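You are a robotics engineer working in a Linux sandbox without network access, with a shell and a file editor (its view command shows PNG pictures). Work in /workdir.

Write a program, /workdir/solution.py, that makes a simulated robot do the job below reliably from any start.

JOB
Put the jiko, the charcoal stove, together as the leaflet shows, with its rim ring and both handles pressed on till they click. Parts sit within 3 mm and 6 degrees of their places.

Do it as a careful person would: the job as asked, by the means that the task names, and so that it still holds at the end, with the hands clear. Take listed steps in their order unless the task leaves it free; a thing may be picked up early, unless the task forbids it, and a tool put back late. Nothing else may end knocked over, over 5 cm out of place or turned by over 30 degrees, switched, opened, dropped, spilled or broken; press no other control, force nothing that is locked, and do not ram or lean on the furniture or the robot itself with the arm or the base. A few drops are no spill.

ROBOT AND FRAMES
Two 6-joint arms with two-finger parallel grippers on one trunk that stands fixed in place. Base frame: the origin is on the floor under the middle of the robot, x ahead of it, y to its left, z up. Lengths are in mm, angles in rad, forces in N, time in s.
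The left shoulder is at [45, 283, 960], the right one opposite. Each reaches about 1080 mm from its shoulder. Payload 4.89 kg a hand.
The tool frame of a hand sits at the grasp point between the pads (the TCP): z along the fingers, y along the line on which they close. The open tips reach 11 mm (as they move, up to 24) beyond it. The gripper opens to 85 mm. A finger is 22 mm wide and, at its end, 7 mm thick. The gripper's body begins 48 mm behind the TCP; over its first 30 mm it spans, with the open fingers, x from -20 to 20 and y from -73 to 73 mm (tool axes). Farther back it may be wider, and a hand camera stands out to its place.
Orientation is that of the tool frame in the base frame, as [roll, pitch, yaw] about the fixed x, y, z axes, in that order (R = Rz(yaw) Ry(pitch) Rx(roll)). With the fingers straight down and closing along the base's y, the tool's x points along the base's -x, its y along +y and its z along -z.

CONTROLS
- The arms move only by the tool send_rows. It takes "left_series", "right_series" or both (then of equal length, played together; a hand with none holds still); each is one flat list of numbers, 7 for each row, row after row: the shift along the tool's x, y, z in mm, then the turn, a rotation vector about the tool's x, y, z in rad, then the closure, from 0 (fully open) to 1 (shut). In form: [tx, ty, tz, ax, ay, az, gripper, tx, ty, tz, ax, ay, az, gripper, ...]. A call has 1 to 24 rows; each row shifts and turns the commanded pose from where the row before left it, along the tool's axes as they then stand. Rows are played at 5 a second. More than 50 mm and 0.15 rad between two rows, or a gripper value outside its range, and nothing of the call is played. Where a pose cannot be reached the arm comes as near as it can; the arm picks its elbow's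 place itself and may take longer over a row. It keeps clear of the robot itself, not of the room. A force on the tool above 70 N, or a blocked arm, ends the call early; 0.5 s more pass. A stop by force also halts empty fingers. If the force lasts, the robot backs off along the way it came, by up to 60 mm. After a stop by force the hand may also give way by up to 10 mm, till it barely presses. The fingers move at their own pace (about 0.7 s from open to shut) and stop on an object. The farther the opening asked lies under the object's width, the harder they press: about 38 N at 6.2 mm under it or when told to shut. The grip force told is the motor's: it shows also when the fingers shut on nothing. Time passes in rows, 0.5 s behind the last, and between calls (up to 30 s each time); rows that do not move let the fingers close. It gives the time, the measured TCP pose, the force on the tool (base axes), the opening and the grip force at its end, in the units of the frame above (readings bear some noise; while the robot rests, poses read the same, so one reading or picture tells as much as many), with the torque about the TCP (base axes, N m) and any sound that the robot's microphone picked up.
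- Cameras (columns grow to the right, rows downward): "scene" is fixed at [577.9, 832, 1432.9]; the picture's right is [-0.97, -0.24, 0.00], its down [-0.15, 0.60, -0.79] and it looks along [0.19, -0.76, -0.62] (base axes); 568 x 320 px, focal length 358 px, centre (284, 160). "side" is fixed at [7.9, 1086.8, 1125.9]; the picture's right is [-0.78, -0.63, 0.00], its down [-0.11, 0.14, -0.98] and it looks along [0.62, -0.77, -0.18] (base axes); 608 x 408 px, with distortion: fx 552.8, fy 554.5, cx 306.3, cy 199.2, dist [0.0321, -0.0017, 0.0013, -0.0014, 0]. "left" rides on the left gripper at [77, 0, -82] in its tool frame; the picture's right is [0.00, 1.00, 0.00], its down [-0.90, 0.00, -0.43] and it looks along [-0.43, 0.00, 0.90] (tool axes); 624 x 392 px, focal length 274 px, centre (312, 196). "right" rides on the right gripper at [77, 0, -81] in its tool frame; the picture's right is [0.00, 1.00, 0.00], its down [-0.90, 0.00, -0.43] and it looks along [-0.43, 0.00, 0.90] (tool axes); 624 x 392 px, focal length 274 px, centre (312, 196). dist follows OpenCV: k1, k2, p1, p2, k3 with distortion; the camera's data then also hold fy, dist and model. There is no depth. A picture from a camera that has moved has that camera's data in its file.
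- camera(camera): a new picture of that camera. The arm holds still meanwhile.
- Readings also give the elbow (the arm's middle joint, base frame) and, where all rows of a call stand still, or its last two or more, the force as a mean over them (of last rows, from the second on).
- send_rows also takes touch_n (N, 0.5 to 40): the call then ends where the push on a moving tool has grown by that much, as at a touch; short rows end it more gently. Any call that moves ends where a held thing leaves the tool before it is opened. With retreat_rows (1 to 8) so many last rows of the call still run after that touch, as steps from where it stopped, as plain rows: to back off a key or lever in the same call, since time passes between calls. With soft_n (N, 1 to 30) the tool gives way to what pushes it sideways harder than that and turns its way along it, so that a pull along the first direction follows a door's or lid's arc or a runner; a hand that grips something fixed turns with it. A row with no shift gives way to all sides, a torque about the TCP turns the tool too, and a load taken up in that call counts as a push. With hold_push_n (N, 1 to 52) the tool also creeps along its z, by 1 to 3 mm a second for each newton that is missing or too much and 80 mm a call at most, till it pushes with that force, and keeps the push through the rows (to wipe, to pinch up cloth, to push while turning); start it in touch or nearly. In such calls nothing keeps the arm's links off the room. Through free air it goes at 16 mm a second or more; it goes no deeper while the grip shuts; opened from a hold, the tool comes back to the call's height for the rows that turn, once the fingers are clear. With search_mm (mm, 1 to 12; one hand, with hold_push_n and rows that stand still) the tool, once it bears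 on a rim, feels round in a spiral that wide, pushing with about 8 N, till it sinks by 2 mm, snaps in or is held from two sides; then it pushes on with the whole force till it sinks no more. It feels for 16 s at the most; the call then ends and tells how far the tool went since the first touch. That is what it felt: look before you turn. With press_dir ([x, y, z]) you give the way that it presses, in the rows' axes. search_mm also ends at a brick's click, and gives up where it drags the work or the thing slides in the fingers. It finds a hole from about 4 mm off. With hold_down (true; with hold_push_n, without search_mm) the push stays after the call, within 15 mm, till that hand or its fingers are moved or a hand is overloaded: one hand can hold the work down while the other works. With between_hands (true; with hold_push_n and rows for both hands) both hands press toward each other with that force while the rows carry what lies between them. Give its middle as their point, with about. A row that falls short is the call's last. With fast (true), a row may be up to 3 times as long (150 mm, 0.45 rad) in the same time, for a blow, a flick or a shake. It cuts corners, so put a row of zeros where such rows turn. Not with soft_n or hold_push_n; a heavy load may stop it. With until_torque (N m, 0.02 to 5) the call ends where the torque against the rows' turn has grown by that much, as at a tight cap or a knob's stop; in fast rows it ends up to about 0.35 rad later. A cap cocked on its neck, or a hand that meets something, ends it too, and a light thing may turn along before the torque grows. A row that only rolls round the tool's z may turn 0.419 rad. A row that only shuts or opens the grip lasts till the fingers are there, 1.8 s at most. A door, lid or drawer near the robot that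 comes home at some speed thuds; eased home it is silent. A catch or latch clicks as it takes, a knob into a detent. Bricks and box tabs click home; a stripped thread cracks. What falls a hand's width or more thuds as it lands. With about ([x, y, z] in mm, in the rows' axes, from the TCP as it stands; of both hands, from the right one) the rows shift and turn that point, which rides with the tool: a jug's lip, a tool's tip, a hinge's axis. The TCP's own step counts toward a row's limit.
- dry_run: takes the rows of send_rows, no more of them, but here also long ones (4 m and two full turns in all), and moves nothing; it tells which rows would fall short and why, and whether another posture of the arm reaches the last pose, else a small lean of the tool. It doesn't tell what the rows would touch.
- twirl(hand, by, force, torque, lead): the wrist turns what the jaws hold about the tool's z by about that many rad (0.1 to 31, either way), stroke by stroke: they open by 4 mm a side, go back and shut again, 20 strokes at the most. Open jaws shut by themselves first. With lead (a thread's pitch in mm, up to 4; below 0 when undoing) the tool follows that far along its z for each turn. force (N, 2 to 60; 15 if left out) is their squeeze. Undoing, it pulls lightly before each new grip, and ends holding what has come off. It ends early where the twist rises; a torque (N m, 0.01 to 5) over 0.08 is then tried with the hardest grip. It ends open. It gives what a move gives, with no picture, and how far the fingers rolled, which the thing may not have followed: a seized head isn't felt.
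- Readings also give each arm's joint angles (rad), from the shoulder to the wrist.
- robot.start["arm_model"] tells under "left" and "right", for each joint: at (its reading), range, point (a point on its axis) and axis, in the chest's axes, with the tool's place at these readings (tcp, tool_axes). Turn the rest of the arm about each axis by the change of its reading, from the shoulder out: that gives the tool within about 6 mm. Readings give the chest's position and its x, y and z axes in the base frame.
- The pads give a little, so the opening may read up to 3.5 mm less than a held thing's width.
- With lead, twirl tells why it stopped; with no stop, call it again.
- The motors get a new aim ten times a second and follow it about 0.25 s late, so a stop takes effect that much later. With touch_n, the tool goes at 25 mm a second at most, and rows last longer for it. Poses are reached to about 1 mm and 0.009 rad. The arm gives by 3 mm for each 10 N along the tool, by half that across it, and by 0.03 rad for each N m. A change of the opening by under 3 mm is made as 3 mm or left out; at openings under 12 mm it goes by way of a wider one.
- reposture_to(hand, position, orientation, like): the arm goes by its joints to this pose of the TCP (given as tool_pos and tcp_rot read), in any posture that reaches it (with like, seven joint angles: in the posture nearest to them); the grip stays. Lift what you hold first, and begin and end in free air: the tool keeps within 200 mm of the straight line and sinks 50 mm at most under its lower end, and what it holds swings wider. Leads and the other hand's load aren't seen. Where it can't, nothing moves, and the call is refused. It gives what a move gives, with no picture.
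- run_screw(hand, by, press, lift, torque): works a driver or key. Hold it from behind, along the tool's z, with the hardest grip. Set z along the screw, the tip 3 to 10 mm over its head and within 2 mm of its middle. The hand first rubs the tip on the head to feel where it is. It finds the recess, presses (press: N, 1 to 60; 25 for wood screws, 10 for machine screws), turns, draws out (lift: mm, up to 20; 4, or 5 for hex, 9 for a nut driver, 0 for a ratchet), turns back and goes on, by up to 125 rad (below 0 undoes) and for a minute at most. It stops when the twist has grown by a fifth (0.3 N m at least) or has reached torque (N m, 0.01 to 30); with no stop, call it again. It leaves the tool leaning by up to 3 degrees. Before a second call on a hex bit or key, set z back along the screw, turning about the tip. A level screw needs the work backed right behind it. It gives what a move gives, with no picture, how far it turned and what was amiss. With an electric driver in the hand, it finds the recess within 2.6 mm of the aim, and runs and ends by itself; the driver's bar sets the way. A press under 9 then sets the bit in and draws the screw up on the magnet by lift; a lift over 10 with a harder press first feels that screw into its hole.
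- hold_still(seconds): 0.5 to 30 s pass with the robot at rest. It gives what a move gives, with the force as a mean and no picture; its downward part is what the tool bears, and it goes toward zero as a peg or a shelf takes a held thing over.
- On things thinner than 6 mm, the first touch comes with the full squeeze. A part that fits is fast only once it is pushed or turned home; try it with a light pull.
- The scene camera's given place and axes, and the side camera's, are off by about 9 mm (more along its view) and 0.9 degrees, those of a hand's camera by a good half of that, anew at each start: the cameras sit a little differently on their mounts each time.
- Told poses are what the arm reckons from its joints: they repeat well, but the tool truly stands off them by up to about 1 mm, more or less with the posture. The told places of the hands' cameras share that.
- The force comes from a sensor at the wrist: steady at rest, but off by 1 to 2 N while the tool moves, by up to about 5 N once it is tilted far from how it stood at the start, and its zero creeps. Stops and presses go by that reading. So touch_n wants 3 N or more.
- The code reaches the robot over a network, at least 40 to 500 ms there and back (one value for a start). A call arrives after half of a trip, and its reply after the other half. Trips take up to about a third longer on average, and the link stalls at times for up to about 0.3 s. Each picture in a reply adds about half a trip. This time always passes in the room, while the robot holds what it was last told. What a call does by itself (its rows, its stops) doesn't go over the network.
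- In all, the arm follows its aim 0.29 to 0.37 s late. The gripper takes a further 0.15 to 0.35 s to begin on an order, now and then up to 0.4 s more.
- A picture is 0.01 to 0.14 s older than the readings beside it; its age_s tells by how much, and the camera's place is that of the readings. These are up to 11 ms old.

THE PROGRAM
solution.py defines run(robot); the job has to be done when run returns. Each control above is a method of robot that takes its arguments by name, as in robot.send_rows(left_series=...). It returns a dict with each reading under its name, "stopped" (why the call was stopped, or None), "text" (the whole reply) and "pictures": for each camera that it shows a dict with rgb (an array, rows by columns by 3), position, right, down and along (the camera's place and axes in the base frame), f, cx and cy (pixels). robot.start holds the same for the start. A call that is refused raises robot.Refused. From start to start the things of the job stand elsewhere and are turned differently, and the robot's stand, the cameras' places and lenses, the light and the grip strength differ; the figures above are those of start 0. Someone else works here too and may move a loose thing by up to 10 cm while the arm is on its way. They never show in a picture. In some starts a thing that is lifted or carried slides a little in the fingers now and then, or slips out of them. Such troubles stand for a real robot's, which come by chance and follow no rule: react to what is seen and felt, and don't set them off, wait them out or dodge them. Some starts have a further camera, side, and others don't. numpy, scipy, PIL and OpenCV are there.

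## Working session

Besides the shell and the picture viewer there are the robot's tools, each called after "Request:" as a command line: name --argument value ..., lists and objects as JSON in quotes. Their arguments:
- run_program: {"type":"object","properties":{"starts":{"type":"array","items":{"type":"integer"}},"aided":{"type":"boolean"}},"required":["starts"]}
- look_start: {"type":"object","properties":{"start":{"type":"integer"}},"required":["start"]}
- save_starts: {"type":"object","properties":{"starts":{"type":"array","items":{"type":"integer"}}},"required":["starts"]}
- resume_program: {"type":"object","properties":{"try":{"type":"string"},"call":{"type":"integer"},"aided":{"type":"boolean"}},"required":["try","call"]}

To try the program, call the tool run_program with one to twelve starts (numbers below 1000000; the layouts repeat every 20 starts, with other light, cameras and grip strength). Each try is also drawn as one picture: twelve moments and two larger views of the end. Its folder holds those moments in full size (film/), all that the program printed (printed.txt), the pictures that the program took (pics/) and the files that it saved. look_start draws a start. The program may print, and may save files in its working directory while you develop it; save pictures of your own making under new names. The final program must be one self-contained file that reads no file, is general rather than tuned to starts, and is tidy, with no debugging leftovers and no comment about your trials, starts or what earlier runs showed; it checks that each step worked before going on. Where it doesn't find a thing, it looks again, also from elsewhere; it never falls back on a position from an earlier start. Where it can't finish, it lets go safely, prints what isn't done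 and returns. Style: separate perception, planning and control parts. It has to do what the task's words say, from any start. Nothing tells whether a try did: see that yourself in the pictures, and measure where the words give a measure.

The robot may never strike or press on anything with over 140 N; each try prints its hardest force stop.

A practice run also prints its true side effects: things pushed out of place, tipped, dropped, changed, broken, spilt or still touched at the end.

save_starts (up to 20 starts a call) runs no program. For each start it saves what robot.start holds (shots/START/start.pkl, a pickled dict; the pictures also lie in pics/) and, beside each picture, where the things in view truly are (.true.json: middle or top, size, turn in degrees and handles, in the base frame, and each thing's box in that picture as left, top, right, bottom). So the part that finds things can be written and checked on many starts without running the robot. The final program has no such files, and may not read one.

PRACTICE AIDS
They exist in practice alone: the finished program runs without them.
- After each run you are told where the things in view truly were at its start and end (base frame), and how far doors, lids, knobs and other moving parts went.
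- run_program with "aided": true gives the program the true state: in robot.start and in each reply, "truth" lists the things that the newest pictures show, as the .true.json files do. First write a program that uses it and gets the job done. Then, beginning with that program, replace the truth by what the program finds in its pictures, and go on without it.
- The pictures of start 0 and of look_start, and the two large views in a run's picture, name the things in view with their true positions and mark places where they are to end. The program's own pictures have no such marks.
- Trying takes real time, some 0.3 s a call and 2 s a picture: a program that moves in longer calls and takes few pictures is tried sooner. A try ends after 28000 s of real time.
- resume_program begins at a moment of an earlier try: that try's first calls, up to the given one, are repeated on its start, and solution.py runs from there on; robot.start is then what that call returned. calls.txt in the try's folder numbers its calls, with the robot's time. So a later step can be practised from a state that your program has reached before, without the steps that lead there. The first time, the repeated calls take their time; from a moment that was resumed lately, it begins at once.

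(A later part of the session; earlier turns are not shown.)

```bash
cd /workdir; cat src/40_perception.py
```

```text
# =====================================================================================
# Perception: colours, searching for a thing, fitting its edges
# =====================================================================================

# Mean and spread of each material's redness, blueness and brightness, relative to the table top.
TINTS = {"table": ((0.0, 0.01, 0.0), (0.03, 0.035, 0.25)),
         "board": ((0.173, -0.46, 0.15), (0.025, 0.06, 0.3)),
         "wood": ((0.307, -0.55, -0.15), (0.032, 0.13, 0.3)),
         "clay": ((0.6, -0.49, -0.35), (0.06, 0.09, 0.33)),
         "green": ((-0.55, -0.42, -0.62), (0.14, 0.08, 0.27)),
         "steel": ((0.18, -0.09, 0.15), (0.025, 0.08, 0.35)),
         "black": ((0.2, -0.17, -1.0), (0.06, 0.09, 0.33))}
ANY_TINT, OUTSIDE = -1, -2
TINT_NUMBERS = {name: number for number, name in enumerate(TINTS)}
RECOGNISED, SURE = 0.5, 0.72  # likenesses at which a thing counts as seen, and as seen beyond doubt


def tint_numbers(shape):
    """The tint of each solid of a shape, then OUTSIDE (for a ray that hits none)."""
    return np.array([TINT_NUMBERS.get(solid.tint, ANY_TINT) for solid in shape.solids] + [OUTSIDE])


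def unblocked(blockers, eye, points, slack=3.0):
    """Which points can be seen from the eye past the blockers, each a (shape, pose)."""
    reach = np.linalg.norm(points - eye, axis=1)
    rays = (points - eye) / reach[:, None]
    free = np.ones(len(points), bool)
    for shape, place in blockers:
        free &= shape.cast(apply(inv(place), eye), rays @ place[:3, :3])[0] > reach - slack
    return free


class Picture:
    """A picture from a hand's camera, with where the robot stood when it was taken."""

    def __init__(self, photo, arm, arms):
        self.arm, self.tool, self.opening = arm, arm.pose, arm.width
        self.focal, self.centre = float(photo["f"]), np.array([photo["cx"], photo["cy"]]) - 0.5
        self.rgb = np.ascontiguousarray(photo["rgb"], np.uint8)
        if photo.get("dist") is not None:
            lens = [np.array([[self.focal, 0, self.centre[0]], [0, fy, self.centre[1]], [0, 0, 1]])
                    for fy in (photo.get("fy", self.focal), self.focal)]
            self.rgb = cv2.undistort(self.rgb, lens[0], np.array(photo["dist"], float), None, lens[1])
        self.size = np.array(self.rgb.shape[1::-1])
        self.robot = [(fingers_shape(round(arm.width)), arm.pose)]
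        self.robot += [placed for other in arms if other is not arm for placed in other.shapes()]
        self.nudge = np.eye(4)  # how far the camera truly was from where the arm reckoned

    @property
    def camera(self):
        return self.tool @ self.arm.mount @ self.nudge

    def shades(self):
        return np.sqrt(self.rgb.astype(np.float32) + 4) * 16

    def tints(self):
        """For each tint and pixel, the chance (0 to 255) that the pixel shows it."""
        red, green, blue = np.log((cv2.GaussianBlur(self.rgb.astype(np.float32), (3, 3), 0.6) + 6)
                                  / np.float32(self.arm.table_colour + 6)).transpose(2, 0, 1)
        features = red - green + (blue - green) / 2, blue - green, (red + green + blue) / 3
        odds = np.array([1 / np.square(np.square(1 + sum(((f - m) / s) ** 2 for f, m, s in zip(features, mean, spread)) / 5))
                         / float(np.prod(spread)) for mean, spread in TINTS.values()])
        return (255 * odds / (odds.sum(axis=0) + 0.1)).astype(np.uint8)

    def project(self, points):
        """The pixels of points, as (columns, rows), and which of the points are in view."""
        back = inv(self.camera).astype(points.dtype)
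        q = (back[:3, :3] @ points.reshape(-1, 3).T + back[:3, 3:]).reshape(3, *points.shape[:-1])
        u, v = (q[i] / np.maximum(q[2], 1) * self.focal + float(self.centre[i]) for i in (0, 1))
        return (u, v), (q[2] > 20) & (u > 3) & (v > 3) & (u < self.size[0] - 4) & (v < self.size[1] - 4)

    def indices(self, pixels):
        """The places of pixels in the flattened picture."""
        u, v = (np.clip(along + 0.5, 0, float(size - 1)).astype(np.int32) for along, size in zip(pixels, self.size))
        return v * self.size[0] + u

    def chance(self, tint, pixels):
        return self.tints.take(tint * self.size.prod() + self.indices(pixels)) / np.float32(255)

    def cover(self, shapes):
        """A mask of the pixels that the shapes, each a (shape, pose), cover."""
        v, u = np.mgrid[2:self.size[1] + 5:5, 2:self.size[0] + 5:5]
        rays = np.stack([u - self.centre[0], v - self.centre[1], np.full(u.shape, self.focal)], axis=-1).reshape(-1, 3)
        covered = ~unblocked(shapes, self.camera[:3, 3], apply(self.camera, rays * 10)).reshape(u.shape)
        return cv2.resize(np.uint8(covered), None, fx=5, fy=5)[:self.size[1], :self.size[0]]


def table_colour(pictures, height):
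    """The colour of the blue-green table top in these pictures."""
    ground = np.array(list(itertools.product(range(550, 1000, 8), range(-650, 650, 8), [height])), float)
    colours = []
    for picture in pictures:
        pixels, seen = picture.project(ground)
        colours.append(cv2.blur(picture.rgb, (5, 5)).reshape(-1, 3)[picture.indices(pixels)[seen]])
    colours = np.concatenate(colours).astype(float)
    red, green, blue = colours.T
    blueness = np.where((blue > 0.8 * green) & (green > 35), (blue + green) / (2 * red + 1), 0)
    return np.median(colours[blueness > np.percentile(blueness, 95) - 0.14], axis=0)


class Outline:
    """The edges of a thing that a picture should show, matched to the edges that it does show."""

    def __init__(self, picture, thing, others):
        shape = thing.kind.shape
        eye = apply(inv(thing.pose), picture.camera[:3, 3])
        points, tangents = shape.edges(eye, int(np.clip(np.linalg.norm(eye - shape.middle) * 4 / picture.focal, 2, 7)))
        keep = picture.project(apply(thing.pose, points))[1]
        keep &= np.linalg.norm(np.cross(unit(points - eye), tangents), axis=1) > 0.2
        keep[keep] = unblocked([(shape, np.eye(4))], eye, points[keep], 0.5)
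        points, tangents = points[keep], tangents[keep]
        aside = unit(np.cross(points - eye, tangents)) * np.linalg.norm(points - eye, axis=1)[:, None] / picture.focal
        blockers = picture.robot + [(other.kind.shape, other.pose) for other in others if other is not thing]
        keep = unblocked(blockers, picture.camera[:3, 3], apply(thing.pose, np.concatenate(
            [points - 2 * aside, points + 2 * aside]))).reshape(2, -1).all(axis=0)
        self.picture, self.thing, self.points, self.tangents = picture, thing, points[keep], tangents[keep]
        self.sides = [tint_numbers(shape)[shape.cast(eye, unit(self.points + way * aside[keep] - eye))[1]] for way in (-1.2, 1.2)]
        self.is_crease = ((self.sides[0] == self.sides[1]) | (np.minimum(*self.sides) == ANY_TINT))

    def match(self, reach):
        """Per edge point: pixels to the matching edge, trust in it, and how the pixel moves with thing and camera."""
        picture = self.picture
        relative = inv(picture.camera) @ self.thing.pose
        q = apply(relative, self.points)
        normals = unit(np.cross(q, self.tangents @ relative[:3, :3].T)[:, :2])
        steps = np.arange(-reach - 2, reach + 2.01, 0.5)
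        lines = (q[:, :2] / q[:, 2:] * picture.focal + picture.centre)[:, None] + steps[:, None] * normals[:, None]
        along = normals[:, None, ::-1] * [1, -1]
        profile = sum(cv2.remap(picture.shades, np.float32(lines + k * along), None, cv2.INTER_CUBIC,
                                borderMode=cv2.BORDER_REPLICATE) for k in (-1.5, 0, 1.5)) / 3
        slope = np.linalg.norm(profile[:, 4:-2] - profile[:, 2:-4], axis=2)
        before, strength, after = slope[:, :-2], slope[:, 1:-1], slope[:, 2:]
        agreement = 1.0
        for own, facing, pixels in ((*self.sides, lines[:, :-8]), (*self.sides[::-1], lines[:, 8:])):
            tint = np.where(own == OUTSIDE, facing, own)[:, None]
            chance = picture.chance(np.maximum(tint, 0), (pixels[..., 0], pixels[..., 1]))
            agreement = agreement * np.where(tint < 0, 0.7, np.where(own[:, None] == OUTSIDE, 1 - chance, chance))
        score = np.minimum(strength, 28) * (0.25 + agreement) * np.exp(-(steps[4:-4] / reach) ** 2)
        score *= (strength > before) & (strength >= after)
        best = np.arange(len(q)), score.argmax(axis=1)
        a, b, c = before[best], strength[best], after[best]
        offset = steps[4:-4][best[1]] + np.clip(0.25 * (a - c) / np.minimum(a - 2 * b + c, -1e-6), -0.25, 0.25)
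        trust = np.clip((b - 4) / 12, 0, 1) * (0.4 + 0.6 * agreement[best]) * (score[best] > 0)
        pull = np.column_stack([normals, -(normals * q[:, :2]).sum(axis=1) / q[:, 2]]) * picture.focal / q[:, 2:]
        local = pull @ relative[:3, :3]
        return (offset, trust, np.hstack([local, np.cross(self.points - self.thing.kind.shape.middle, local)]),
                -np.hstack([pull, np.cross(q, pull)]))


def spread(mm, degrees, axes=np.eye(4)):
    """How unsure a pose is, as a matrix that turns six unit errors into a twist.

    The standard deviations, one number or one for each axis, hold along and about the given axes.
    """
    rotation, lever = axes[:3, :3], np.cross(axes[:3, 3], axes[:3, :3].T).T
    return np.block([[rotation, lever], [0 * rotation, rotation]]) * np.r_[
        np.broadcast_to(mm, 3), np.radians(np.broadcast_to(degrees, 3))]


def fit(doubts, pictures, others, reaches=(6, 4, 2.5, 2, 1.5), shake=None, mounts=()):
    """Moves things till their edges lie on those in the pictures.

    doubts: for each thing to move, the spread of its present pose; others: things that may hide them;
    shake: for some pictures, the spread of the camera's pose, if it is less sure than usual;
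    mounts: arms whose cameras' mounts are fitted too.
    """
    spreads = {**doubts, **{p: spread(0.5, 0.08) for p in pictures}, **(shake or {}), **{a: spread(5, 0.6) for a in mounts}}
    slots = {item: np.arange(6 * i, 6 * i + 6) for i, item in enumerate(spreads)}
    stiffness = block_diag(*[np.linalg.inv(s @ s.T) for s in spreads.values()])
    moved = np.zeros(len(stiffness))
    for picture in pictures:
        picture.nudge = np.eye(4)
    for number, reach in enumerate(reaches):
        if number in (0, len(reaches) // 2):
            outlines = [Outline(picture, thing, [*others, *doubts]) for picture in pictures for thing in doubts]
        terms = []
        for outline in (o for o in outlines if len(o.points) > 3):
            offset, trust, by_thing, by_camera = outline.match(reach)
            items = [(outline.thing, by_thing), (outline.picture, by_camera), (outline.picture.arm, by_camera)]
            items = [(slots[item], rate) for item, rate in items if item in slots]
            terms.append((offset, trust * np.where(outline.is_crease, 0.5, 1),
                          np.concatenate([s for s, _ in items]), np.hstack([rate for _, rate in items])))
        step = np.zeros(len(moved))
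        for scale in reach * np.array([1, 0.7, 0.5, 0.4, 0.35, 0.35]):
            matrix, vector = stiffness.copy(), -stiffness @ moved
            for offset, trust, slot, rate in terms:
                weighted = rate.T * (2 * trust / (1 + ((offset - rate @ step[slot]) / scale) ** 2) ** 2)
                matrix[np.ix_(slot, slot)] += weighted @ rate
                vector[slot] += weighted @ offset
            step = np.linalg.solve(matrix, vector)
        moved += step
        for thing in doubts:
            thing.pose = thing.pose @ about(thing.kind.shape.middle, twist(step[slots[thing]]))
        for picture in pictures:
            picture.nudge = picture.nudge @ twist(step[slots[picture]])
        for arm in mounts:
            arm.mount = arm.mount @ twist(step[slots[arm]])


def likeness(thing, pictures, others):
    """How well the pictures show the thing where it is believed to be.

    Gives a share, from 0 (not at all) to 1, and the support: by how much the edges seen outweigh those missed.
    """
    shape = thing.kind.shape
    points, normals, which = shape.skin(shape.radius / 14)
    tints = tint_numbers(shape)[which]
    points, normals = apply(thing.pose, points), normals @ thing.pose[:3, :3].T
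    blockers = [(shape, thing.pose)] + [(other.kind.shape, other.pose) for other in others if other is not thing]
    edges, colours, support = np.array([0.0, 4.0]), np.array([0.0, 1.0]), 0.0
    for picture in pictures:
        outline = Outline(picture, thing, others)
        if len(outline.points) <= 3:
            continue
        offset, trust = outline.match(2.5)[:2]
        met = (np.abs(offset) < 1) & (trust > 0.1)
        edges += met[~outline.is_crease].sum(), (~outline.is_crease).sum()
        support += (met * np.sqrt(trust) * (1 - offset ** 2 / 2) - np.where(outline.is_crease, 0.25, 0.4)).sum()
        eye = picture.camera[:3, 3]
        pixels, seen = picture.project(points)
        facing = (unit(eye - points) * normals).sum(axis=1)
        seen &= (facing > 0.1) & (tints >= 0)
        seen[seen] = unblocked(blockers + picture.robot, eye, points[seen], 1.0)
        colours += picture.chance(np.maximum(tints, 0), pixels)[seen] @ facing[seen], facing[seen].sum()
    return edges[0] / edges[1] * min(1.0, 1.5 * colours[0] / colours[1]), support


def overlap(a, b):
    """Whether two things would take up much of the same room."""
    if a.kind is b.kind:
        return np.linalg.norm(a.middle - b.middle) < 0.4 * a.kind.shape.radius
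    return (b.kind.shape.distance(apply(inv(b.pose), a.points(300))) < -4).mean() > 0.1


class Search:
    """Finds things by their colours in several pictures, passing over what is known to be there.

    table: the height that nothing lies under; top: if given, the outline outside which nothing is looked at.
    """

    def __init__(self, pictures, known, table, top=None):
        self.pictures, self.known, self.table = pictures, [], table
        self.open = [np.ones(picture.rgb.shape[:2], bool) if top is None else
                     cv2.erode(picture.cover([(Shape(top), shift(z=table))]), np.ones((5, 5))) > 0 for picture in pictures]
        for mask, picture in zip(self.open, pictures):
            mask &= cv2.dilate(picture.cover(picture.robot), np.ones((5, 5))) == 0
        self.dice = np.random.default_rng(0)
        self.pass_over(known)

    def pass_over(self, things):
        self.known += things
        shapes = [(thing.kind.shape, thing.pose) for thing in things if thing.kind not in BOARDS]
        for mask, picture in zip(self.open, self.pictures if shapes else ()):
            mask &= cv2.dilate(picture.cover(shapes), np.ones((5, 5))) == 0

    def evidence(self, tint, points):
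        """The chance that the points have the tint, going by the pictures that show them."""
        points, total, views = np.float32(points), np.float32(0), np.float32(0.5)
        for mask, picture in zip(self.open, self.pictures):
            pixels, seen = picture.project(points)
            seen &= mask.take(picture.indices(pixels))
            total, views = total + seen * picture.chance(tint, pixels), views + seen
        return total / views

    def top_view(self, tint, grid, height):
        return self.evidence(tint, np.insert(grid, 2, height, axis=-1))

    def patches(self, tint, height, joining):
        """The wide level patches of a tint, each as points; gaps of up to `joining` mm don't part them."""
        grid = np.stack(np.meshgrid(np.arange(300.0, 1150, 4), np.arange(-900.0, 900, 4), indexing="ij"), axis=-1)
        tinted = cv2.morphologyEx(np.uint8(self.top_view(TINT_NUMBERS[tint], grid, height) > 0.45), cv2.MORPH_OPEN, np.ones((3, 3)))
        labels = cv2.connectedComponents(cv2.dilate(tinted, np.ones((joining // 4 + 1,) * 2)))[1]
        sizes = np.bincount(labels.ravel(), tinted.ravel())
        return [np.float32(grid[(labels == label) & (tinted > 0)]) for label in np.flatnonzero(sizes > 400)]

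    def table_top(self):
        """The outline of the table top within the arms' reach."""
        hull = cv2.convexHull(np.concatenate(self.patches("table", self.table, 0)))
        return cv2.approxPolyDP(hull, 5, True)[:, 0].astype(float)

    def boards(self, shake):
        """The boards on which the parts are laid out."""
        rectangles = [cv2.minAreaRect(patch) for patch in self.patches("board", self.table + BOARD_THICKNESS, 60)]
        tries = [max((self.judge(kind, shift(*centre, self.table) @ turn(Z, yaw) @ twin, spread(4, (0.3, 0.3, 3)), shake)
                      for kind in BOARDS for twin in around(Z, 90)), key=first) for centre, _, yaw in rectangles]
        return [thing for _, share, thing in tries if share > RECOGNISED]

    def probes(self, shape, count, way=UPRIGHT, lowest=-1.1):
        """Points just under the surface and their tints; even small patches of a tint get a good share.

        Surfaces that face down by more than `lowest`, with the shape lying this way, are left out.
        """
        points, normals, which = shape.skin(shape.radius / 18)
        tints = tint_numbers(shape)[which]
        usable = (tints >= 0) & (normals @ way[2, :3] > lowest)
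        share = usable / np.sqrt(np.bincount(tints + 1)[tints + 1])
        chosen = np.random.default_rng(0).choice(len(points), count, p=share / share.sum())
        return points[chosen] - 0.8 * normals[chosen], tints[chosen]

    def sweep(self, kind, area, floors):
        """Poses of the kind lying on one of the floors, its middle inside the area (a polygon), the likeliest first."""
        cell = float(np.clip(kind.shape.radius / 14, 3.5, 8))
        rim = int(kind.shape.radius / cell) + 2
        xs, ys = (np.arange(low - rim * cell, high + rim * cell, cell) for low, high in zip(area.min(axis=0), area.max(axis=0)))
        grid = np.stack(np.meshgrid(xs, ys, indexing="ij"), axis=-1)
        inner = grid[rim:-rim, rim:-rim]
        view = functools.cache(lambda tint, level: self.top_view(tint, grid, self.table + level * 2 * cell) ** 2)
        best, choice, ways = np.full(inner.shape[:2], -np.inf), np.zeros(inner.shape[:2], int), []
        for way, floor in itertools.product(kind.resting, floors):
            points, tints = self.probes(kind.shape, 70, way, -0.3)
            for yaw in ([0] if kind.is_round and abs(way[2, 2]) > 0.99 else range(0, 360, 12)):
                place = turn(Z, yaw) @ way
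                ways.append(shift(*-apply(place, kind.shape.middle)[:2], floor) @ place)
                total = np.zeros(best.shape, np.float32)
                for (x, y, z), tint in zip(apply(ways[-1], points), tints):
                    i, j = rim + round(x / cell), rim + round(y / cell)
                    total += view(tint, round((z - self.table) / (2 * cell)))[i:i + len(best), j:j + best.shape[1]]
                choice[total > best] = len(ways) - 1
                best = np.maximum(best, total)
        best[~Prism([area], 0, 1).encloses(inner.reshape(-1, 2)).reshape(best.shape)] = -np.inf
        while best.max() > 0.06 * len(points):
            peak = np.unravel_index(best.argmax(), best.shape)
            yield shift(*inner[peak]) @ ways[choice[peak]]
            best[np.linalg.norm(inner - inner[peak], axis=-1) < 0.8 * kind.shape.radius] = -np.inf

    def polish(self, kind, place, doubt, turns=()):
        """The pose near this one whose colours fit best, found by varying the best tries again and again."""
        points, tints = self.probes(kind.shape, 150)
        centred_on = pose(kind.shape.middle)

        def merit(poses):
            p = apply_each(poses, points)
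            return self.evidence(tints, p).sum(axis=1) - np.maximum(self.table - 2 - p[..., 2].min(axis=1), 0)

        variants = np.array([np.eye(4), *turns])
        parents, count = place @ variants, 120
        for generation in range(10):
            steps = self.dice.normal(size=(count, 6)) @ doubt.T * self.dice.uniform(0.1, 1, (count, 1)) * 0.85 ** generation
            changes = np.tile(np.eye(4), (count, 1, 1))
            changes[:, :3, 3], changes[:, :3, :3] = steps[:, :3], Rotation.from_rotvec(steps[:, 3:]).as_matrix()
            children = parents[self.dice.integers(len(parents), size=count)] @ centred_on @ changes @ inv(centred_on)
            children = np.concatenate([parents, children, parents[0] @ variants])
            parents = children[np.argsort(-merit(children))[:8]]
        return parents[0]

    def judge(self, kind, place, doubt, shake=None):
        """Fits a thing to the pictures from this pose on. Gives its support, its likeness and the thing."""
        thing = Thing(kind, place)
        pictures = [picture for picture in self.pictures if picture.project(thing.points())[1].mean() > 0.2]
        fit({thing: doubt}, pictures, self.known, (6, 4, 2.5, 1.5),
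            shake=None if shake is None else dict.fromkeys(pictures, shake))
        if thing.points(300)[:, 2].min() < self.table - 6 or any(overlap(thing, other) for other in self.known):
            return -np.inf, 0.0, thing
        return *likeness(thing, pictures, self.known)[::-1], thing

    def identify(self, kind, place, doubt, shake=None):
        """Judges the pose near this one that has the best colours, and its twins; gives the best of them."""
        best = self.judge(kind, self.polish(kind, place, doubt, kind.turns), doubt, shake)
        twins = [self.judge(kind, best[2].pose @ twin, doubt, shake) for twin in (UPRIGHT, *kind.twins) if best[1] > 0.25]
        return max([best, *twins], key=first)

    def find(self, kind, area, floors, count=1, guesses=(), shake=None):
        """Up to `count` things of this kind that the pictures show well."""
        found = []
        doubt = spread((6, 6, min(6, 5 * kind.tilt) + np.ptp(floors) / 12), (kind.tilt, kind.tilt, 10))
        for place in itertools.chain(guesses, itertools.islice(self.sweep(kind, area, floors), count + 4)):
            best = self.identify(kind, place, doubt, shake)
            rivals = [other for other in found if overlap(best[2], other[2])]
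            if best[1] > RECOGNISED and all(best[0] > other[0] for other in rivals):
                found = sorted([best, *(other for other in found if other not in rivals)], key=first, reverse=True)[:count]
            if len(found) == count and all(share > SURE for _, share, _ in found):
                break
        return [thing for _, _, thing in found]
```

```bash
cd /workdir; cat src/45_world.py src/50_planning.py src/60_control.py
```

```text
class World:
    """What is believed about the table and the things on it, and how pictures change that belief."""

    def __init__(self, arms):
        self.arms, self.things, self.body = arms, [], None
        self.table = 760.0  # the height of a usual table, till the body shows the true one
        self.top = Prism([rectangle(450, 1100, -750, 750)], -1, 0)  # its outline
        self.far = 1000.0  # things that are no part of the job may stand beyond this x

    def other(self, arm):
        return self.arms[arm is self.arms[0]]

    def holder(self, thing):
        return next((arm for arm in self.arms if arm.load is thing), None)

    def loose(self, kind):
        return [thing for thing in self.things if thing.kind is kind and thing.seat is None]

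    def seated(self):
        return [thing for thing in self.things if thing.seat is not None]

    def margin(self, points):
        """How far inside the table's outline the points are."""
        return -self.top.outline_distance(np.reshape(points, (-1, 3))[:, :2])

    def area(self, near=None, reach=150.0):
        """Where things may lie: on the table, this side of the far limit and, if asked, near a point."""
        low, high = self.top.low[:2], np.array([self.far + 40, self.top.high[1]])
        if near is not None:
            near = np.clip(near[:2], low, high)
            low, high = np.maximum(low, near - reach), np.minimum(high, near + reach)
        window = np.float32(rectangle(low[0], high[0], low[1], high[1]))
        return cv2.intersectConvexConvex(np.float32(self.top.a), window)[1][:, 0].astype(float)

    def move_body(self, place):
        """Stands the body on the table at this pose, with all that is on it."""
        place = shift(*place[:2, 3], self.table) @ turn(Z, bearing(place[:3, 0]))
        for thing in self.seated():
            thing.pose = place @ inv(self.body.pose) @ thing.pose
        self.body.pose = place

    def read_scene(self, pictures):
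        """From the first pictures: the table, where the cameras sit on the hands, and the things."""
        for arm in self.arms:
            arm.table_colour = table_colour([picture for picture in pictures if picture.arm is arm], self.table)
        shake = spread(3, 0.3)
        search = Search(pictures, [], self.table - 60)
        self.things = search.find(BODY, self.area(), self.table + np.arange(-50, 51, 25), shake=shake)
        if not self.things:
            return
        self.body = self.things[0]
        self.calibrate(pictures)
        self.top = Prism([Search(pictures, [], self.table).table_top()], -1, 0)
        search = Search(pictures, self.things, self.table, self.top)
        self.far = max(self.far, self.body.pose[0, 3] + 120)
        for kind in (LINER, GRATE, RING):
            self.add(search, search.find(kind, self.area(), [self.table + 5], shake=shake))
        self.add(search, search.boards(shake))
        self.calibrate(pictures)
        search = Search(pictures, self.things, self.table, self.top)
        for kind, count in ((PAN, 1), (REST, 3), (HANDLE, 2)):
            self.add(search, search.find(kind, self.area(), self.table + np.array([1, 9]), count))

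    def add(self, search, things):
        self.things += things
        search.pass_over(things)

    def calibrate(self, pictures):
        fit({thing: spread(8, 2) for thing in self.things}, pictures, [], (10, 7, 5, 3, 2, 1.5), mounts=self.arms)
        self.table = self.body.pose[2, 3]
        self.move_body(self.body.pose)


# =====================================================================================
# Planning: free paths, viewpoints, grips and hand-overs
# =====================================================================================

class Obstacles:
    """What one arm has to keep clear of: the table, the far side of the work area and shapes."""

    def __init__(self, world, arm, without=(), partner=True):
        self.arm, self.table, self.far = arm, world.table, world.far
        self.placed = [(thing.kind.shape, thing.pose, 0.0) for thing in world.things
                       if thing not in without and thing is not arm.load]
        if partner:
            self.placed += [(shape, place, 6.0) for other in world.arms if other is not arm
                            for shape, place in other.shapes()]

    def distance(self, points, far=30.0):
        flat = points.reshape(-1, 3)
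        height = flat[:, 2] - self.table
        d = np.minimum(np.minimum(height, np.maximum(self.far - flat[:, 0], height - 300)), far)
        for shape, place, extra in self.placed:
            near = np.flatnonzero(((flat - apply(place, shape.middle)) ** 2).sum(axis=1) < (shape.radius + far) ** 2)
            if len(near):
                d[near] = np.minimum(d[near], shape.distance(apply(inv(place), flat[near]), far + extra) - extra)
        return d.reshape(points.shape[:-1])

    def clearance(self, poses, width=None, carried=None):
        """For each tool pose, the smallest gap left by the hand, the carried points and the links."""
        poses = np.reshape(poses, (-1, 4, 4))
        points = hand_points(round(self.arm.width if width is None else width))
        if carried is not None:
            points = np.concatenate([points, carried])
        least = self.distance(apply_each(poses, points)).min(axis=1)
        for (a, b, radius), count in zip(self.arm.links(poses), (8, 5, 12, 6, 5, 4)):
            centres = a[:, None] + (b - a)[:, None] * np.linspace(0, 1, count)[:, None]
            least = np.minimum(least, self.distance(centres, radius + 40.0).min(axis=1) - radius - 10)
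        return least


def carried_points(arm):
    return None if arm.load is None else apply(arm.hold, arm.load.kind.shape.skin(8)[0])


def leg_length(a, b):
    """A length (mm) for a move between two sets of arm coordinates; a radian counts as 250 mm."""
    return np.hypot(np.linalg.norm(b[..., :3] - a[..., :3], axis=-1), 250 * np.linalg.norm(b[..., 3:] - a[..., 3:], axis=-1))


def leg_rows(arm, a, b, step):
    """The tool poses, one a row, of a leg that starts and ends gently."""
    for count in itertools.count(max(1, int(leg_length(a, b) / step))):
        pace = np.minimum(np.minimum(np.arange(count), np.arange(count)[::-1]) * 0.35 + 0.3, 1)
        poses = arm.tool_poses(a + np.outer(np.r_[0, np.cumsum(pace)] / pace.sum(), b - a))
        if (np.array([gap(p, q) for p, q in zip(poses, poses[1:])]) <= (step, step / 6)).all():
            return list(poses[1:])


def plan_route(obstacles, goal, margin=14.0):
    """A free path of the arm from where it is to the goal, as tool poses, or None."""
    arm = obstacles.arm
    carried = carried_points(arm)
    start, end = arm.coordinates([arm.pose, goal])
    room = obstacles.clearance([arm.pose, goal], carried=carried) - 1.5
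    least_slack = min(arm.slack([arm.pose, goal]).min(), 0) - 0.04

    def free(a, b):
        line = np.linspace(a, b, int(leg_length(a, b) / 16) + 2)
        poses = arm.tool_poses(line)
        if arm.slack(poses).min() < least_slack:
            return False
        needed = np.minimum(np.minimum(room[0] + 0.1 * leg_length(line, start), room[1] + 0.1 * leg_length(line, end)), margin)
        return all((obstacles.clearance(poses[i::4], carried=carried) >= needed[i::4]).all() for i in range(min(4, len(line))))

    def lifted(point, height, back):
        inward = unit((arm.SHOULDER * arm.mirror.diagonal()[:3] - point[:3]) * [1, 1, 0])
        return np.r_[point[:3] + back * inward + max(0.0, height - point[2]) * Z, point[3:]]

    def detours():
        yield []
        for height, back in itertools.product(obstacles.table + np.array([130, 190, 250, 310, 380]), (0, 70)):
            a, b = lifted(start, height, back), lifted(end, height, back)
            yield from ([a], [b], [a, b])
        dice = np.random.default_rng(0)
        for _ in range(120):
            height = obstacles.table + dice.uniform(200, 420)
            a, b = lifted(start, height, dice.uniform(0, 120)), lifted(end, height, dice.uniform(0, 120))
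            middle = a + dice.uniform(0, 1, 6) * (b - a) + np.r_[dice.normal(0, (70, 110, 30)), dice.normal(0, 0.2, 3)]
            yield [a, middle, b][dice.integers(2):2 + dice.integers(2)]

    for vias in detours():
        legs = [(a, b) for a, b in zip([start, *vias], [*vias, end]) if leg_length(a, b) > 0.01]
        if all(free(a, b) for a, b in legs):
            return [p for a, b in legs for p in leg_rows(arm, a, b, 46 if arm.load is None else 32)] or [goal]
    return None


def plan_view(world, arm, targets, distance, earlier=(), elevations=(80, 60, 42), side=None):
    """A path to a pose from which the hand's camera sees the target points.

    The view differs from the `earlier` directions of view; `side`, if given, is the level
    direction along which, either way, it should look if it can. Returns None if there is none.
    """
    obstacles = Obstacles(world, arm)
    centre = targets.mean(axis=0)
    aim = turn(X, -9) @ inv(arm.mount)  # puts the target above the fingers in the picture
    choices = list(itertools.product((1.0, 1.3), elevations, range(0, 360, 20), range(0, 360, 45)))
    directions = np.array([-heading(azimuth) * np.cos(np.radians(up)) - Z * np.sin(np.radians(up))
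                           for _, up, azimuth, _ in choices])
    poses = np.array([frame(centre - along * distance * scale, along, heading(azimuth + 90)) @ turn(Z, roll) @ aim
                      for (scale, _, azimuth, roll), along in zip(choices, directions)])
    cost = leg_length(arm.coordinates(poses), arm.coordinates(arm.pose)) + 800 * np.array([c[0] for c in choices])
    for along in earlier:
        cost += 25 * np.maximum(0, 55 - np.degrees(np.arccos(np.clip(directions @ along, -1, 1))))
    if side is not None:
        cost -= 900 * np.abs(directions @ side)
    blockers = [(shape, place) for shape, place, _ in obstacles.placed]
    found = []
    for i in (i for i in np.argsort(cost) if arm.slack(poses[i])[0] > 0.03):
        if len(found) >= 12 and (cost[i] > min(found)[0] or len(found) >= 150):
            break
        if obstacles.clearance(poses[i])[0] > 18:
            eye = (poses[i] @ arm.mount)[:3, 3]
            seen = unblocked(blockers, eye, targets, 12.0).mean()
            found.append((cost[i] + 2500 * (1 - seen), i))
    for _, i in sorted(found)[:4]:
        path = plan_route(obstacles, poses[i])
        if path:
            return path
    return None


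# =====================================================================================
# Control: the only part that talks to the robot
# =====================================================================================

class Driver:
    """Plays tool paths, works the grippers and keeps the arms' readings up to date."""

    def __init__(self, robot):
        self.robot = robot
        self.arms = [Arm("left"), Arm("right")]
        self.clicks = 0
        self.read(robot.start)
        for arm in self.arms:
            arm.closure = float(np.clip(1 - arm.width / FULL_OPENING, 0, 1))
            arm.mount = inv(arm.pose) @ self.camera_pose(robot.camera(camera=arm.side)["pictures"][arm.side])

    def other(self, arm):
        return self.arms[arm is self.arms[0]]

    def read(self, reply):
        for arm in self.arms:
            arm.pose = pose(reply[f"{arm.side}_tool_pos"],
                            Rotation.from_euler("xyz", reply[f"{arm.side}_tcp_rot"]).as_matrix())
            arm.width = float(np.clip(reply[f"{arm.side}_width"], 0, FULL_OPENING))
            arm.force = np.array(reply[f"{arm.side}_force"], float)
        self.clicks += any(word in str(reply.get("heard", "")) for word in ("snap", "click"))

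    @staticmethod
    def camera_pose(picture):
        return frame(picture["position"], picture["along"], picture["right"])

    def photo(self, arm):
        return self.robot.camera(camera=arm.side)["pictures"][arm.side]

    def play(self, paths, **options):
        """Runs each arm through its tool poses, one a row. Returns why it stopped early, or None."""
        rows = {}
        for arm, poses in paths.items():
            rows[arm] = [[*untwist(inv(a) @ b), arm.closure] for a, b in zip([arm.pose, *poses], poses)]
        count = max(map(len, rows.values()))
        for arm in rows:
            rows[arm] += [[0] * 6 + [arm.closure]] * (count - len(rows[arm]))
        for first in range(0, count, 24):
            series = {f"{arm.side}_series": [float(v) for row in rows[arm][first:first + 24] for v in row]
                      for arm in rows}
            reply = self.robot.send_rows(**series, **options)
            self.read(reply)
            if reply["stopped"]:
                return reply["stopped"]
        return None

    def rest(self, *arms, rows=2):
        """Holds still, which also gives a steady reading of the force."""
        self.play({arm: [arm.pose] * rows for arm in arms})

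    def set_opening(self, width, *arms):
        for arm in arms:
            arm.closure = float(np.clip(1 - width / FULL_OPENING, 0, 1))
        self.rest(*arms, rows=4)

    def slide(self, goals, step=10.0, touch=None):
        """Moves straight to the goals, at most `step` mm a row. With `touch` (N) it stops at a touch."""
        gaps = np.array([gap(arm.pose, goal) for arm, goal in goals.items()])
        count = int(max(gaps[:, 0].max() / step, gaps[:, 1].max() / min(step / 2, 6))) + 1
        paths = {arm: [blend(arm.pose, goal, (i + 1) / count) for i in range(count)] for arm, goal in goals.items()}
        return self.play(paths, **({"touch_n": touch} if touch else {}))

    def follow(self, arm, path):
        """Runs through a path in free air and comes to rest at its end."""
        stopped = self.play({arm: [*path, path[-1]]})
        if not stopped and gap(arm.pose, path[-1]) > (2.5, 0):
            stopped = self.slide({arm: path[-1]})
        if stopped:
            raise Setback(f"the {arm.side} arm was stopped on its way: {stopped}")
```

```bash
cd /workdir; git add -A src dev/*.py >/dev/null 2>&1; git commit -qm "modules" ; cat dev/lib.py dev/t2.py dev/t7.py dev/flt.py dev/fake0.py dev/collect.py; ls runs; cat runs/011_start119/calls.txt | head -20
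```

```text
import pickle,sys,time,os
for f in '00_header 10_geometry 20_robot_model 30_parts 40_perception 45_world 50_planning'.split(): exec(open(f'/workdir/src/{f}.py').read())
exec(open('/workdir/dev/data.py').read())
from PIL import Image,ImageDraw
np.set_printoptions(precision=2,suppress=True,linewidth=200)
KINDS={'jiko body':BODY,'ash pan':PAN,'clay liner':LINER,'iron grate':GRATE,'rim ring':RING,'pot rest':REST,'wooden handle':HANDLE,'liner board':BOARDS[0],'rim board':BOARDS[1]}
MID={'jiko body':(0,6.9,59),'ash pan':(0,51.5,19),'wooden handle':(0,0,-21)}
def mid(n): return np.array(MID.get(n,KINDS[n].shape.middle))
def true_pose(t): return shift(*t['centre'])@turn(Z,t['yaw'])@shift(*-mid(t['name']))
def pictures(run):
    d=load(run); arms=[Arm('left'),Arm('right')]; P=[]
    for o in d:
        for a,(p,w,m) in zip(arms,o['arms']): a.pose,a.width,a.mount=p,w,m
        p=Picture(o['pic'],arms[o['side']=='right'],arms); p.name=o['name']; p.truth=o['truth']; P.append(p)
    for a in arms: a.table_colour=table_colour([p for p in P if p.arm is a and p.name=='survey'],740)
    truth={(t['name'],tuple(t['centre'])):t for p in P for t in p.truth if t['name'] in KINDS}
    return arms,P,list(truth.values())
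def overlay(p,things,S=2,crop=None,gamma=.75,robot=False):
    im=cv2.resize((255*(p.rgb/255)**gamma).astype(np.uint8),None,fx=S,fy=S,interpolation=cv2.INTER_CUBIC)
    allb=[(t.kind.shape,t.pose) for t in things]
    for sh,W in allb+(p.robot if robot else []):
        eye=p.camera[:3,3]; q=apply(W,sh.edges(apply(inv(W),eye),1.2/S)[0]); uv,ok=p.project(q); uv=np.stack(uv,-1)
        ok[ok]=unblocked(allb+p.robot,eye,q[ok],.6); uv=((uv[ok]+.5)*S).astype(int); im[uv[:,1],uv[:,0]]=(255,0,255)
    if crop is not None:
        c,(w,h)=crop; u,v=(np.array(p.project(np.array([c],float))[0])[:,0]*S).astype(int); u=int(np.clip(u-w//2,0,im.shape[1]-w)); v=int(np.clip(v-h//2,0,im.shape[0]-h)); im=im[v:v+h,u:u+w]
    return im
def sheet(ims,cols,out='/workdir/m.png',labels=None):
    h,w=ims[0].shape[:2]; M=Image.new('RGB',(w*cols,h*((len(ims)+cols-1)//cols))); D=ImageDraw.Draw(M)
    for i,im in enumerate(ims):
        M.paste(Image.fromarray(im),(i%cols*w,i//cols*h))
        if labels: D.text((i%cols*w+3,i//cols*h+3),labels[i],fill='yellow')
    M.save(out)
PAL=np.array([(0,120,160),(230,220,60),(255,130,0),(220,0,0),(0,200,0),(255,255,255),(70,0,120)])
def tintmap(p): return (np.einsum('khw,kc->hwc',p.tints/255,PAL)).astype(np.uint8)
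def calibrated(k):
    r=runs()[k]; arms,P,T=pictures(r); C={**pickle.load(open('/workdir/dev/cal0.pkl','rb')),**pickle.load(open('/workdir/dev/cal8.pkl','rb'))}
    for a,m in zip(arms,C[r][0]): a.mount=m
    kinds={k.name:k for k in KINDS.values()}
    return arms,P,T,[Thing(kinds[n],p) for n,p in C[r][1]]
exec(open('/workdir/dev/lib.py').read())
NAME={v:k for k,v in KINDS.items()}
def err(th,T):
    n=NAME[th.kind]; c=apply(th.pose,mid(n)); ts=[t for t in T if t['name']==n]
    if not ts: return 'none'
    t=min(ts,key=lambda t:np.linalg.norm(c-t['centre']))
    tilt=angle_between(th.pose[:3,2],Z)
    return f"{c-t['centre']} yaw {wrap(bearing(th.pose[:3,0])-t['yaw']) if not th.kind.is_round else 0:.0f} tilt {tilt:.0f}/{t['tilt']}"
if __name__=='__main__':
  for k in map(int,sys.argv[1:]):
    r=runs()[k]; arms,P,T=pictures(r); S=[p for p in P if p.name=='survey']; print(r)
    t0=time.process_time(); se=Search(S,[],740.); known=[]; print('init',time.process_time()-t0)
    area=np.array(rectangle(580,1010,-680,620),float)
    for kind,n,floors in((BOARDS[0],2,[740]),(BODY,1,[740]),(LINER,1,[745]),(RING,1,[745]),(GRATE,1,[745]),(PAN,1,[745]),(REST,3,[745]),(HANDLE,2,[745])):
        t0=time.process_time(); c=[]
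        for place in se.sweep(kind,area,floors,n+2):
            t1=time.process_time()
            th=Thing(kind,se.polish(kind,place,spread(6,8))); t2=time.process_time()
            ps=[p for p in S if p.project(th.middle)[1]]
            e0=err(th,T)
            fit({th:spread(5,5)},ps,known,shake={p:spread(3,.3) for p in ps}); t3=time.process_time()
            l=likeness(th,ps,known); c.append((l[0]+l[1],th))
            print(f'  {kind.name:12s} {e0:45s} -> {err(th,T):45s} edge {l[0]:.2f} col {l[1]:.2f}  t {t1-t0:.1f} {t2-t1:.1f} {t3-t2:.1f} {time.process_time()-t3:.1f}'); t0=time.process_time()
        c.sort(key=lambda x:-x[0]); new=[t for _,t in c[:n]]; known+=new
        if kind not in BOARDS: se.pass_over(new)
exec(open('/workdir/dev/t2.py').read().split("if __name__")[0])
_l=likeness; LOG=[]
def likeness(t,p,o):
    v=_l(t,p,o); t.score=v; LOG.append(t); return v
for k in map(int,sys.argv[1:]):
    r=runs()[k]; arms,P,T=pictures(r); S=[p for p in P if p.name=='survey']; B=[p for p in P if p.name=='body']
    if '115' not in r: S=S+B[1:3]+B[4:6]
    else: T=T[:12]
    LOG.clear(); t0=time.process_time()
    w=World(arms); w.read_scene(S); print(r,f'{time.process_time()-t0:.0f}s table {w.table:.1f} edge {w.top.low[:2]} {w.top.high[:2]} n={len(w.things)}')
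    for t in w.things: print(f'   {t.kind.name:12s} {t.score[0]:.2f} {t.score[1]:5.0f} {err(t,T):48s} rest:',' '.join(f'{b:.0f}/{a:.2f}' for b,a in sorted([u.score[::-1] for u in LOG if (u.kind is t.kind or {u.kind,t.kind}<={*BOARDS}) and u not in w.things and np.linalg.norm(u.middle-t.middle)<40 and (u.kind is not t.kind or gap(u.pose,t.pose)[0]>5 or gap(u.pose,t.pose)[1]>30)])[::-1][:3]))
import sys,re,numpy as np
for l in sys.stdin:
    m=re.search(r'([\d.]+) +(-?\d+) \[(.*?)\] yaw (-?\d+) tilt (\d+)/(\d+)',l)
    if not m: print(l,end=''); continue
    e=np.array(m[3].split(),float); y=abs(int(m[4])); 
    if 'handle' in l: y=0
    if np.linalg.norm(e)>3.5 or y>4 or abs(int(m[5])-int(m[6]))>4 or float(m[1])<.65: print(l,end='')
import pickle,json,glob,sys,numpy as np
from scipy.spatial.transform import Rotation as Rot
class Fake:
    def __init__(s,n):
        s.start=pickle.load(open(f'/workdir/shots/{n}/start.pkl','rb')); s.st=dict(s.start); s.t=0; s.calls=0
        s.truth=list({(t['name'],tuple(t['centre'])):t for f in glob.glob(f'/workdir/shots/{n}/pics/*.true.json') for t in json.load(open(f))['things']}.values())
    def camera(s,camera): return dict(pictures=s.start['pictures'],truth=s.truth)
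    def send_rows(s,**k):
        s.calls+=1
        for h in('left','right'):
            if h+'_series' in k:
                p=np.array(s.st[h+'_tool_pos']); R=Rot.from_euler('xyz',s.st[h+'_tcp_rot']); rows=np.reshape(k[h+'_series'],(-1,7)); assert len(rows)<=24
                for r in rows:
                    assert np.linalg.norm(r[:3])<=50 and np.linalg.norm(r[3:6])<=.15,r
                    p=p+R.apply(r[:3]); R=R*Rot.from_rotvec(r[3:6])
                s.st[h+'_tool_pos']=p; s.st[h+'_tcp_rot']=R.as_euler('xyz')
        s.t+=len(rows)*.2+.8
        return s.st
import runpy,os; os.chdir('/tmp')
f=Fake(int(sys.argv[1])); runpy.run_path('/workdir/solution.py')['run'](f); print(f.t,f.calls)
def unblocked(blockers, eye, points, slack=0.6):
    reach = np.linalg.norm(points - eye, axis=1)
    rays = (points - eye) / reach[:, None]
    free = np.ones(len(points), bool)
    for shape, place in blockers:
        free &= shape.cast(apply(inv(place), eye), rays @ place[:3, :3])[0] > reach - slack
    return free
import pickle,time
from types import SimpleNamespace as NS
def run(robot):
    d=Driver(robot); L,R=d.arms
    world=NS(arms=d.arms,table=740.,far=1060.,things=[])
    out=[]; truth={}
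    def snap(arm,name):
        r=robot.camera(camera=arm.side)
        for t in r['truth']: truth[(t['name'],tuple(t['centre']))]=t
        pic=dict(r['pictures'][arm.side]); pic['png']=cv2.imencode('.png',pic.pop('rgb'))[1]
        out.append(dict(name=name,side=arm.side,pic=pic,truth=r['truth'],arms=[(a.pose,a.width,a.mount) for a in d.arms]))
    def go(arm,T):
        t=time.process_time(); p=plan_route(Obstacles(world,arm),T); d.follow(arm,p)
    def look(arm,name,pts,dist,earlier,**k):
        t=time.process_time(); p=plan_view(world,arm,pts,dist,earlier,**k); 
        if p: d.follow(arm,p); snap(arm,name); earlier.append(unit(pts.mean(0)-(arm.pose@arm.mount)[:3,3]))
    park=lambda a:pose((600,a.outward*520,1090),DOWN)
    go(R,pose((690,-520,1090),DOWN)); snap(R,'survey')
    for p in((690,420),(800,250),(760,40)): go(L,pose((*p,1090),DOWN)); snap(L,'survey')
    go(L,park(L))
    for p in((800,-390),(690,-250),(780,-60)): go(R,pose((*p,1090),DOWN)); snap(R,'survey')
    T=lambda n:[t for k,t in truth.items() if k[0]==n]
    def add(shape,P): world.things.append(NS(kind=NS(shape=shape),pose=P))
    for t in truth.values():
        if t['name'] not in('leaflet','jiko body') and 'shirt' not in t['name']:
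            s=np.array(t['size'])/2; 
            if t['tilt']>10: s[:]=s.max()
            add(Shape(box(-s[0],s[0],-s[1],s[1],-s[2],s[2])),shift(*t['centre'])@turn(Z,t['yaw']))
    t=T('jiko body')[0]; B=shift(*t['centre'])@turn(Z,t['yaw'])@shift(0,-6.9,-59); add(BODY_SHAPE,B)
    tops=np.array([apply(B@s,(0,0,108)) for s in REST_SOCKETS]+[apply(B@s,(0,0,95)) for s in HANDLE_SOCKETS])
    for arm,names in((R,('wooden handle','ash pan','iron grate','clay liner')),(L,('rim ring','pot rest'))):
        e=[]
        for i in range(3): look(arm,'body',tops,270,e)
        for n in names:
            for t in T(n)[:2]:
                e=[]
                for i in range(2 if n in('wooden handle','ash pan') else 1): look(arm,n,np.array([t['centre'][:2]+[t['foot_top_z'][1]]]),240 if n in('clay liner','rim ring','ash pan') else 190,e)
        go(arm,park(arm))
    if B[0,3]>900:
        go(L,pose((700,100,1030),DOWN)@turn(Z,-60)); e=[]
        for w,side in((85,Y),(20,X),(0,Y)):
            d.set_opening(w,L); look(R,'hand',apply(L.pose,[(0,0,-50.)]),220,e,elevations=(15,30),side=L.pose[:3,:3]@(X if side is Y else Y))
    pickle.dump(out,open('data.pkl','wb'))
    print([(t['centre'],t['yaw']) for t in truth.values() if t['name']=='leaflet'])
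002_start0
003_start1
004_start1
005_start1
006_start1
007_start1
008_start1
009_start1
010_start10
010_start13
010_start14
010_start2
011_start103
011_start104
011_start105
011_start106
011_start107
011_start108
011_start109
011_start112
011_start115
011_start116
011_start117
011_start119
1 0.1 s camera
2 0.4 s camera
3 3.1 s send_rows
4 3.3 s camera
5 6.0 s send_rows
6 6.1 s camera
7 8.7 s send_rows
8 8.8 s camera
9 11.3 s send_rows
10 11.5 s camera
11 15.4 s send_rows
12 17.7 s send_rows
13 17.9 s camera
14 20.2 s send_rows
15 20.3 s camera
16 22.9 s send_rows
17 23.0 s camera
18 25.5 s send_rows
19 25.7 s camera
20 31.5 s send_rowsbash: git: command not found
```

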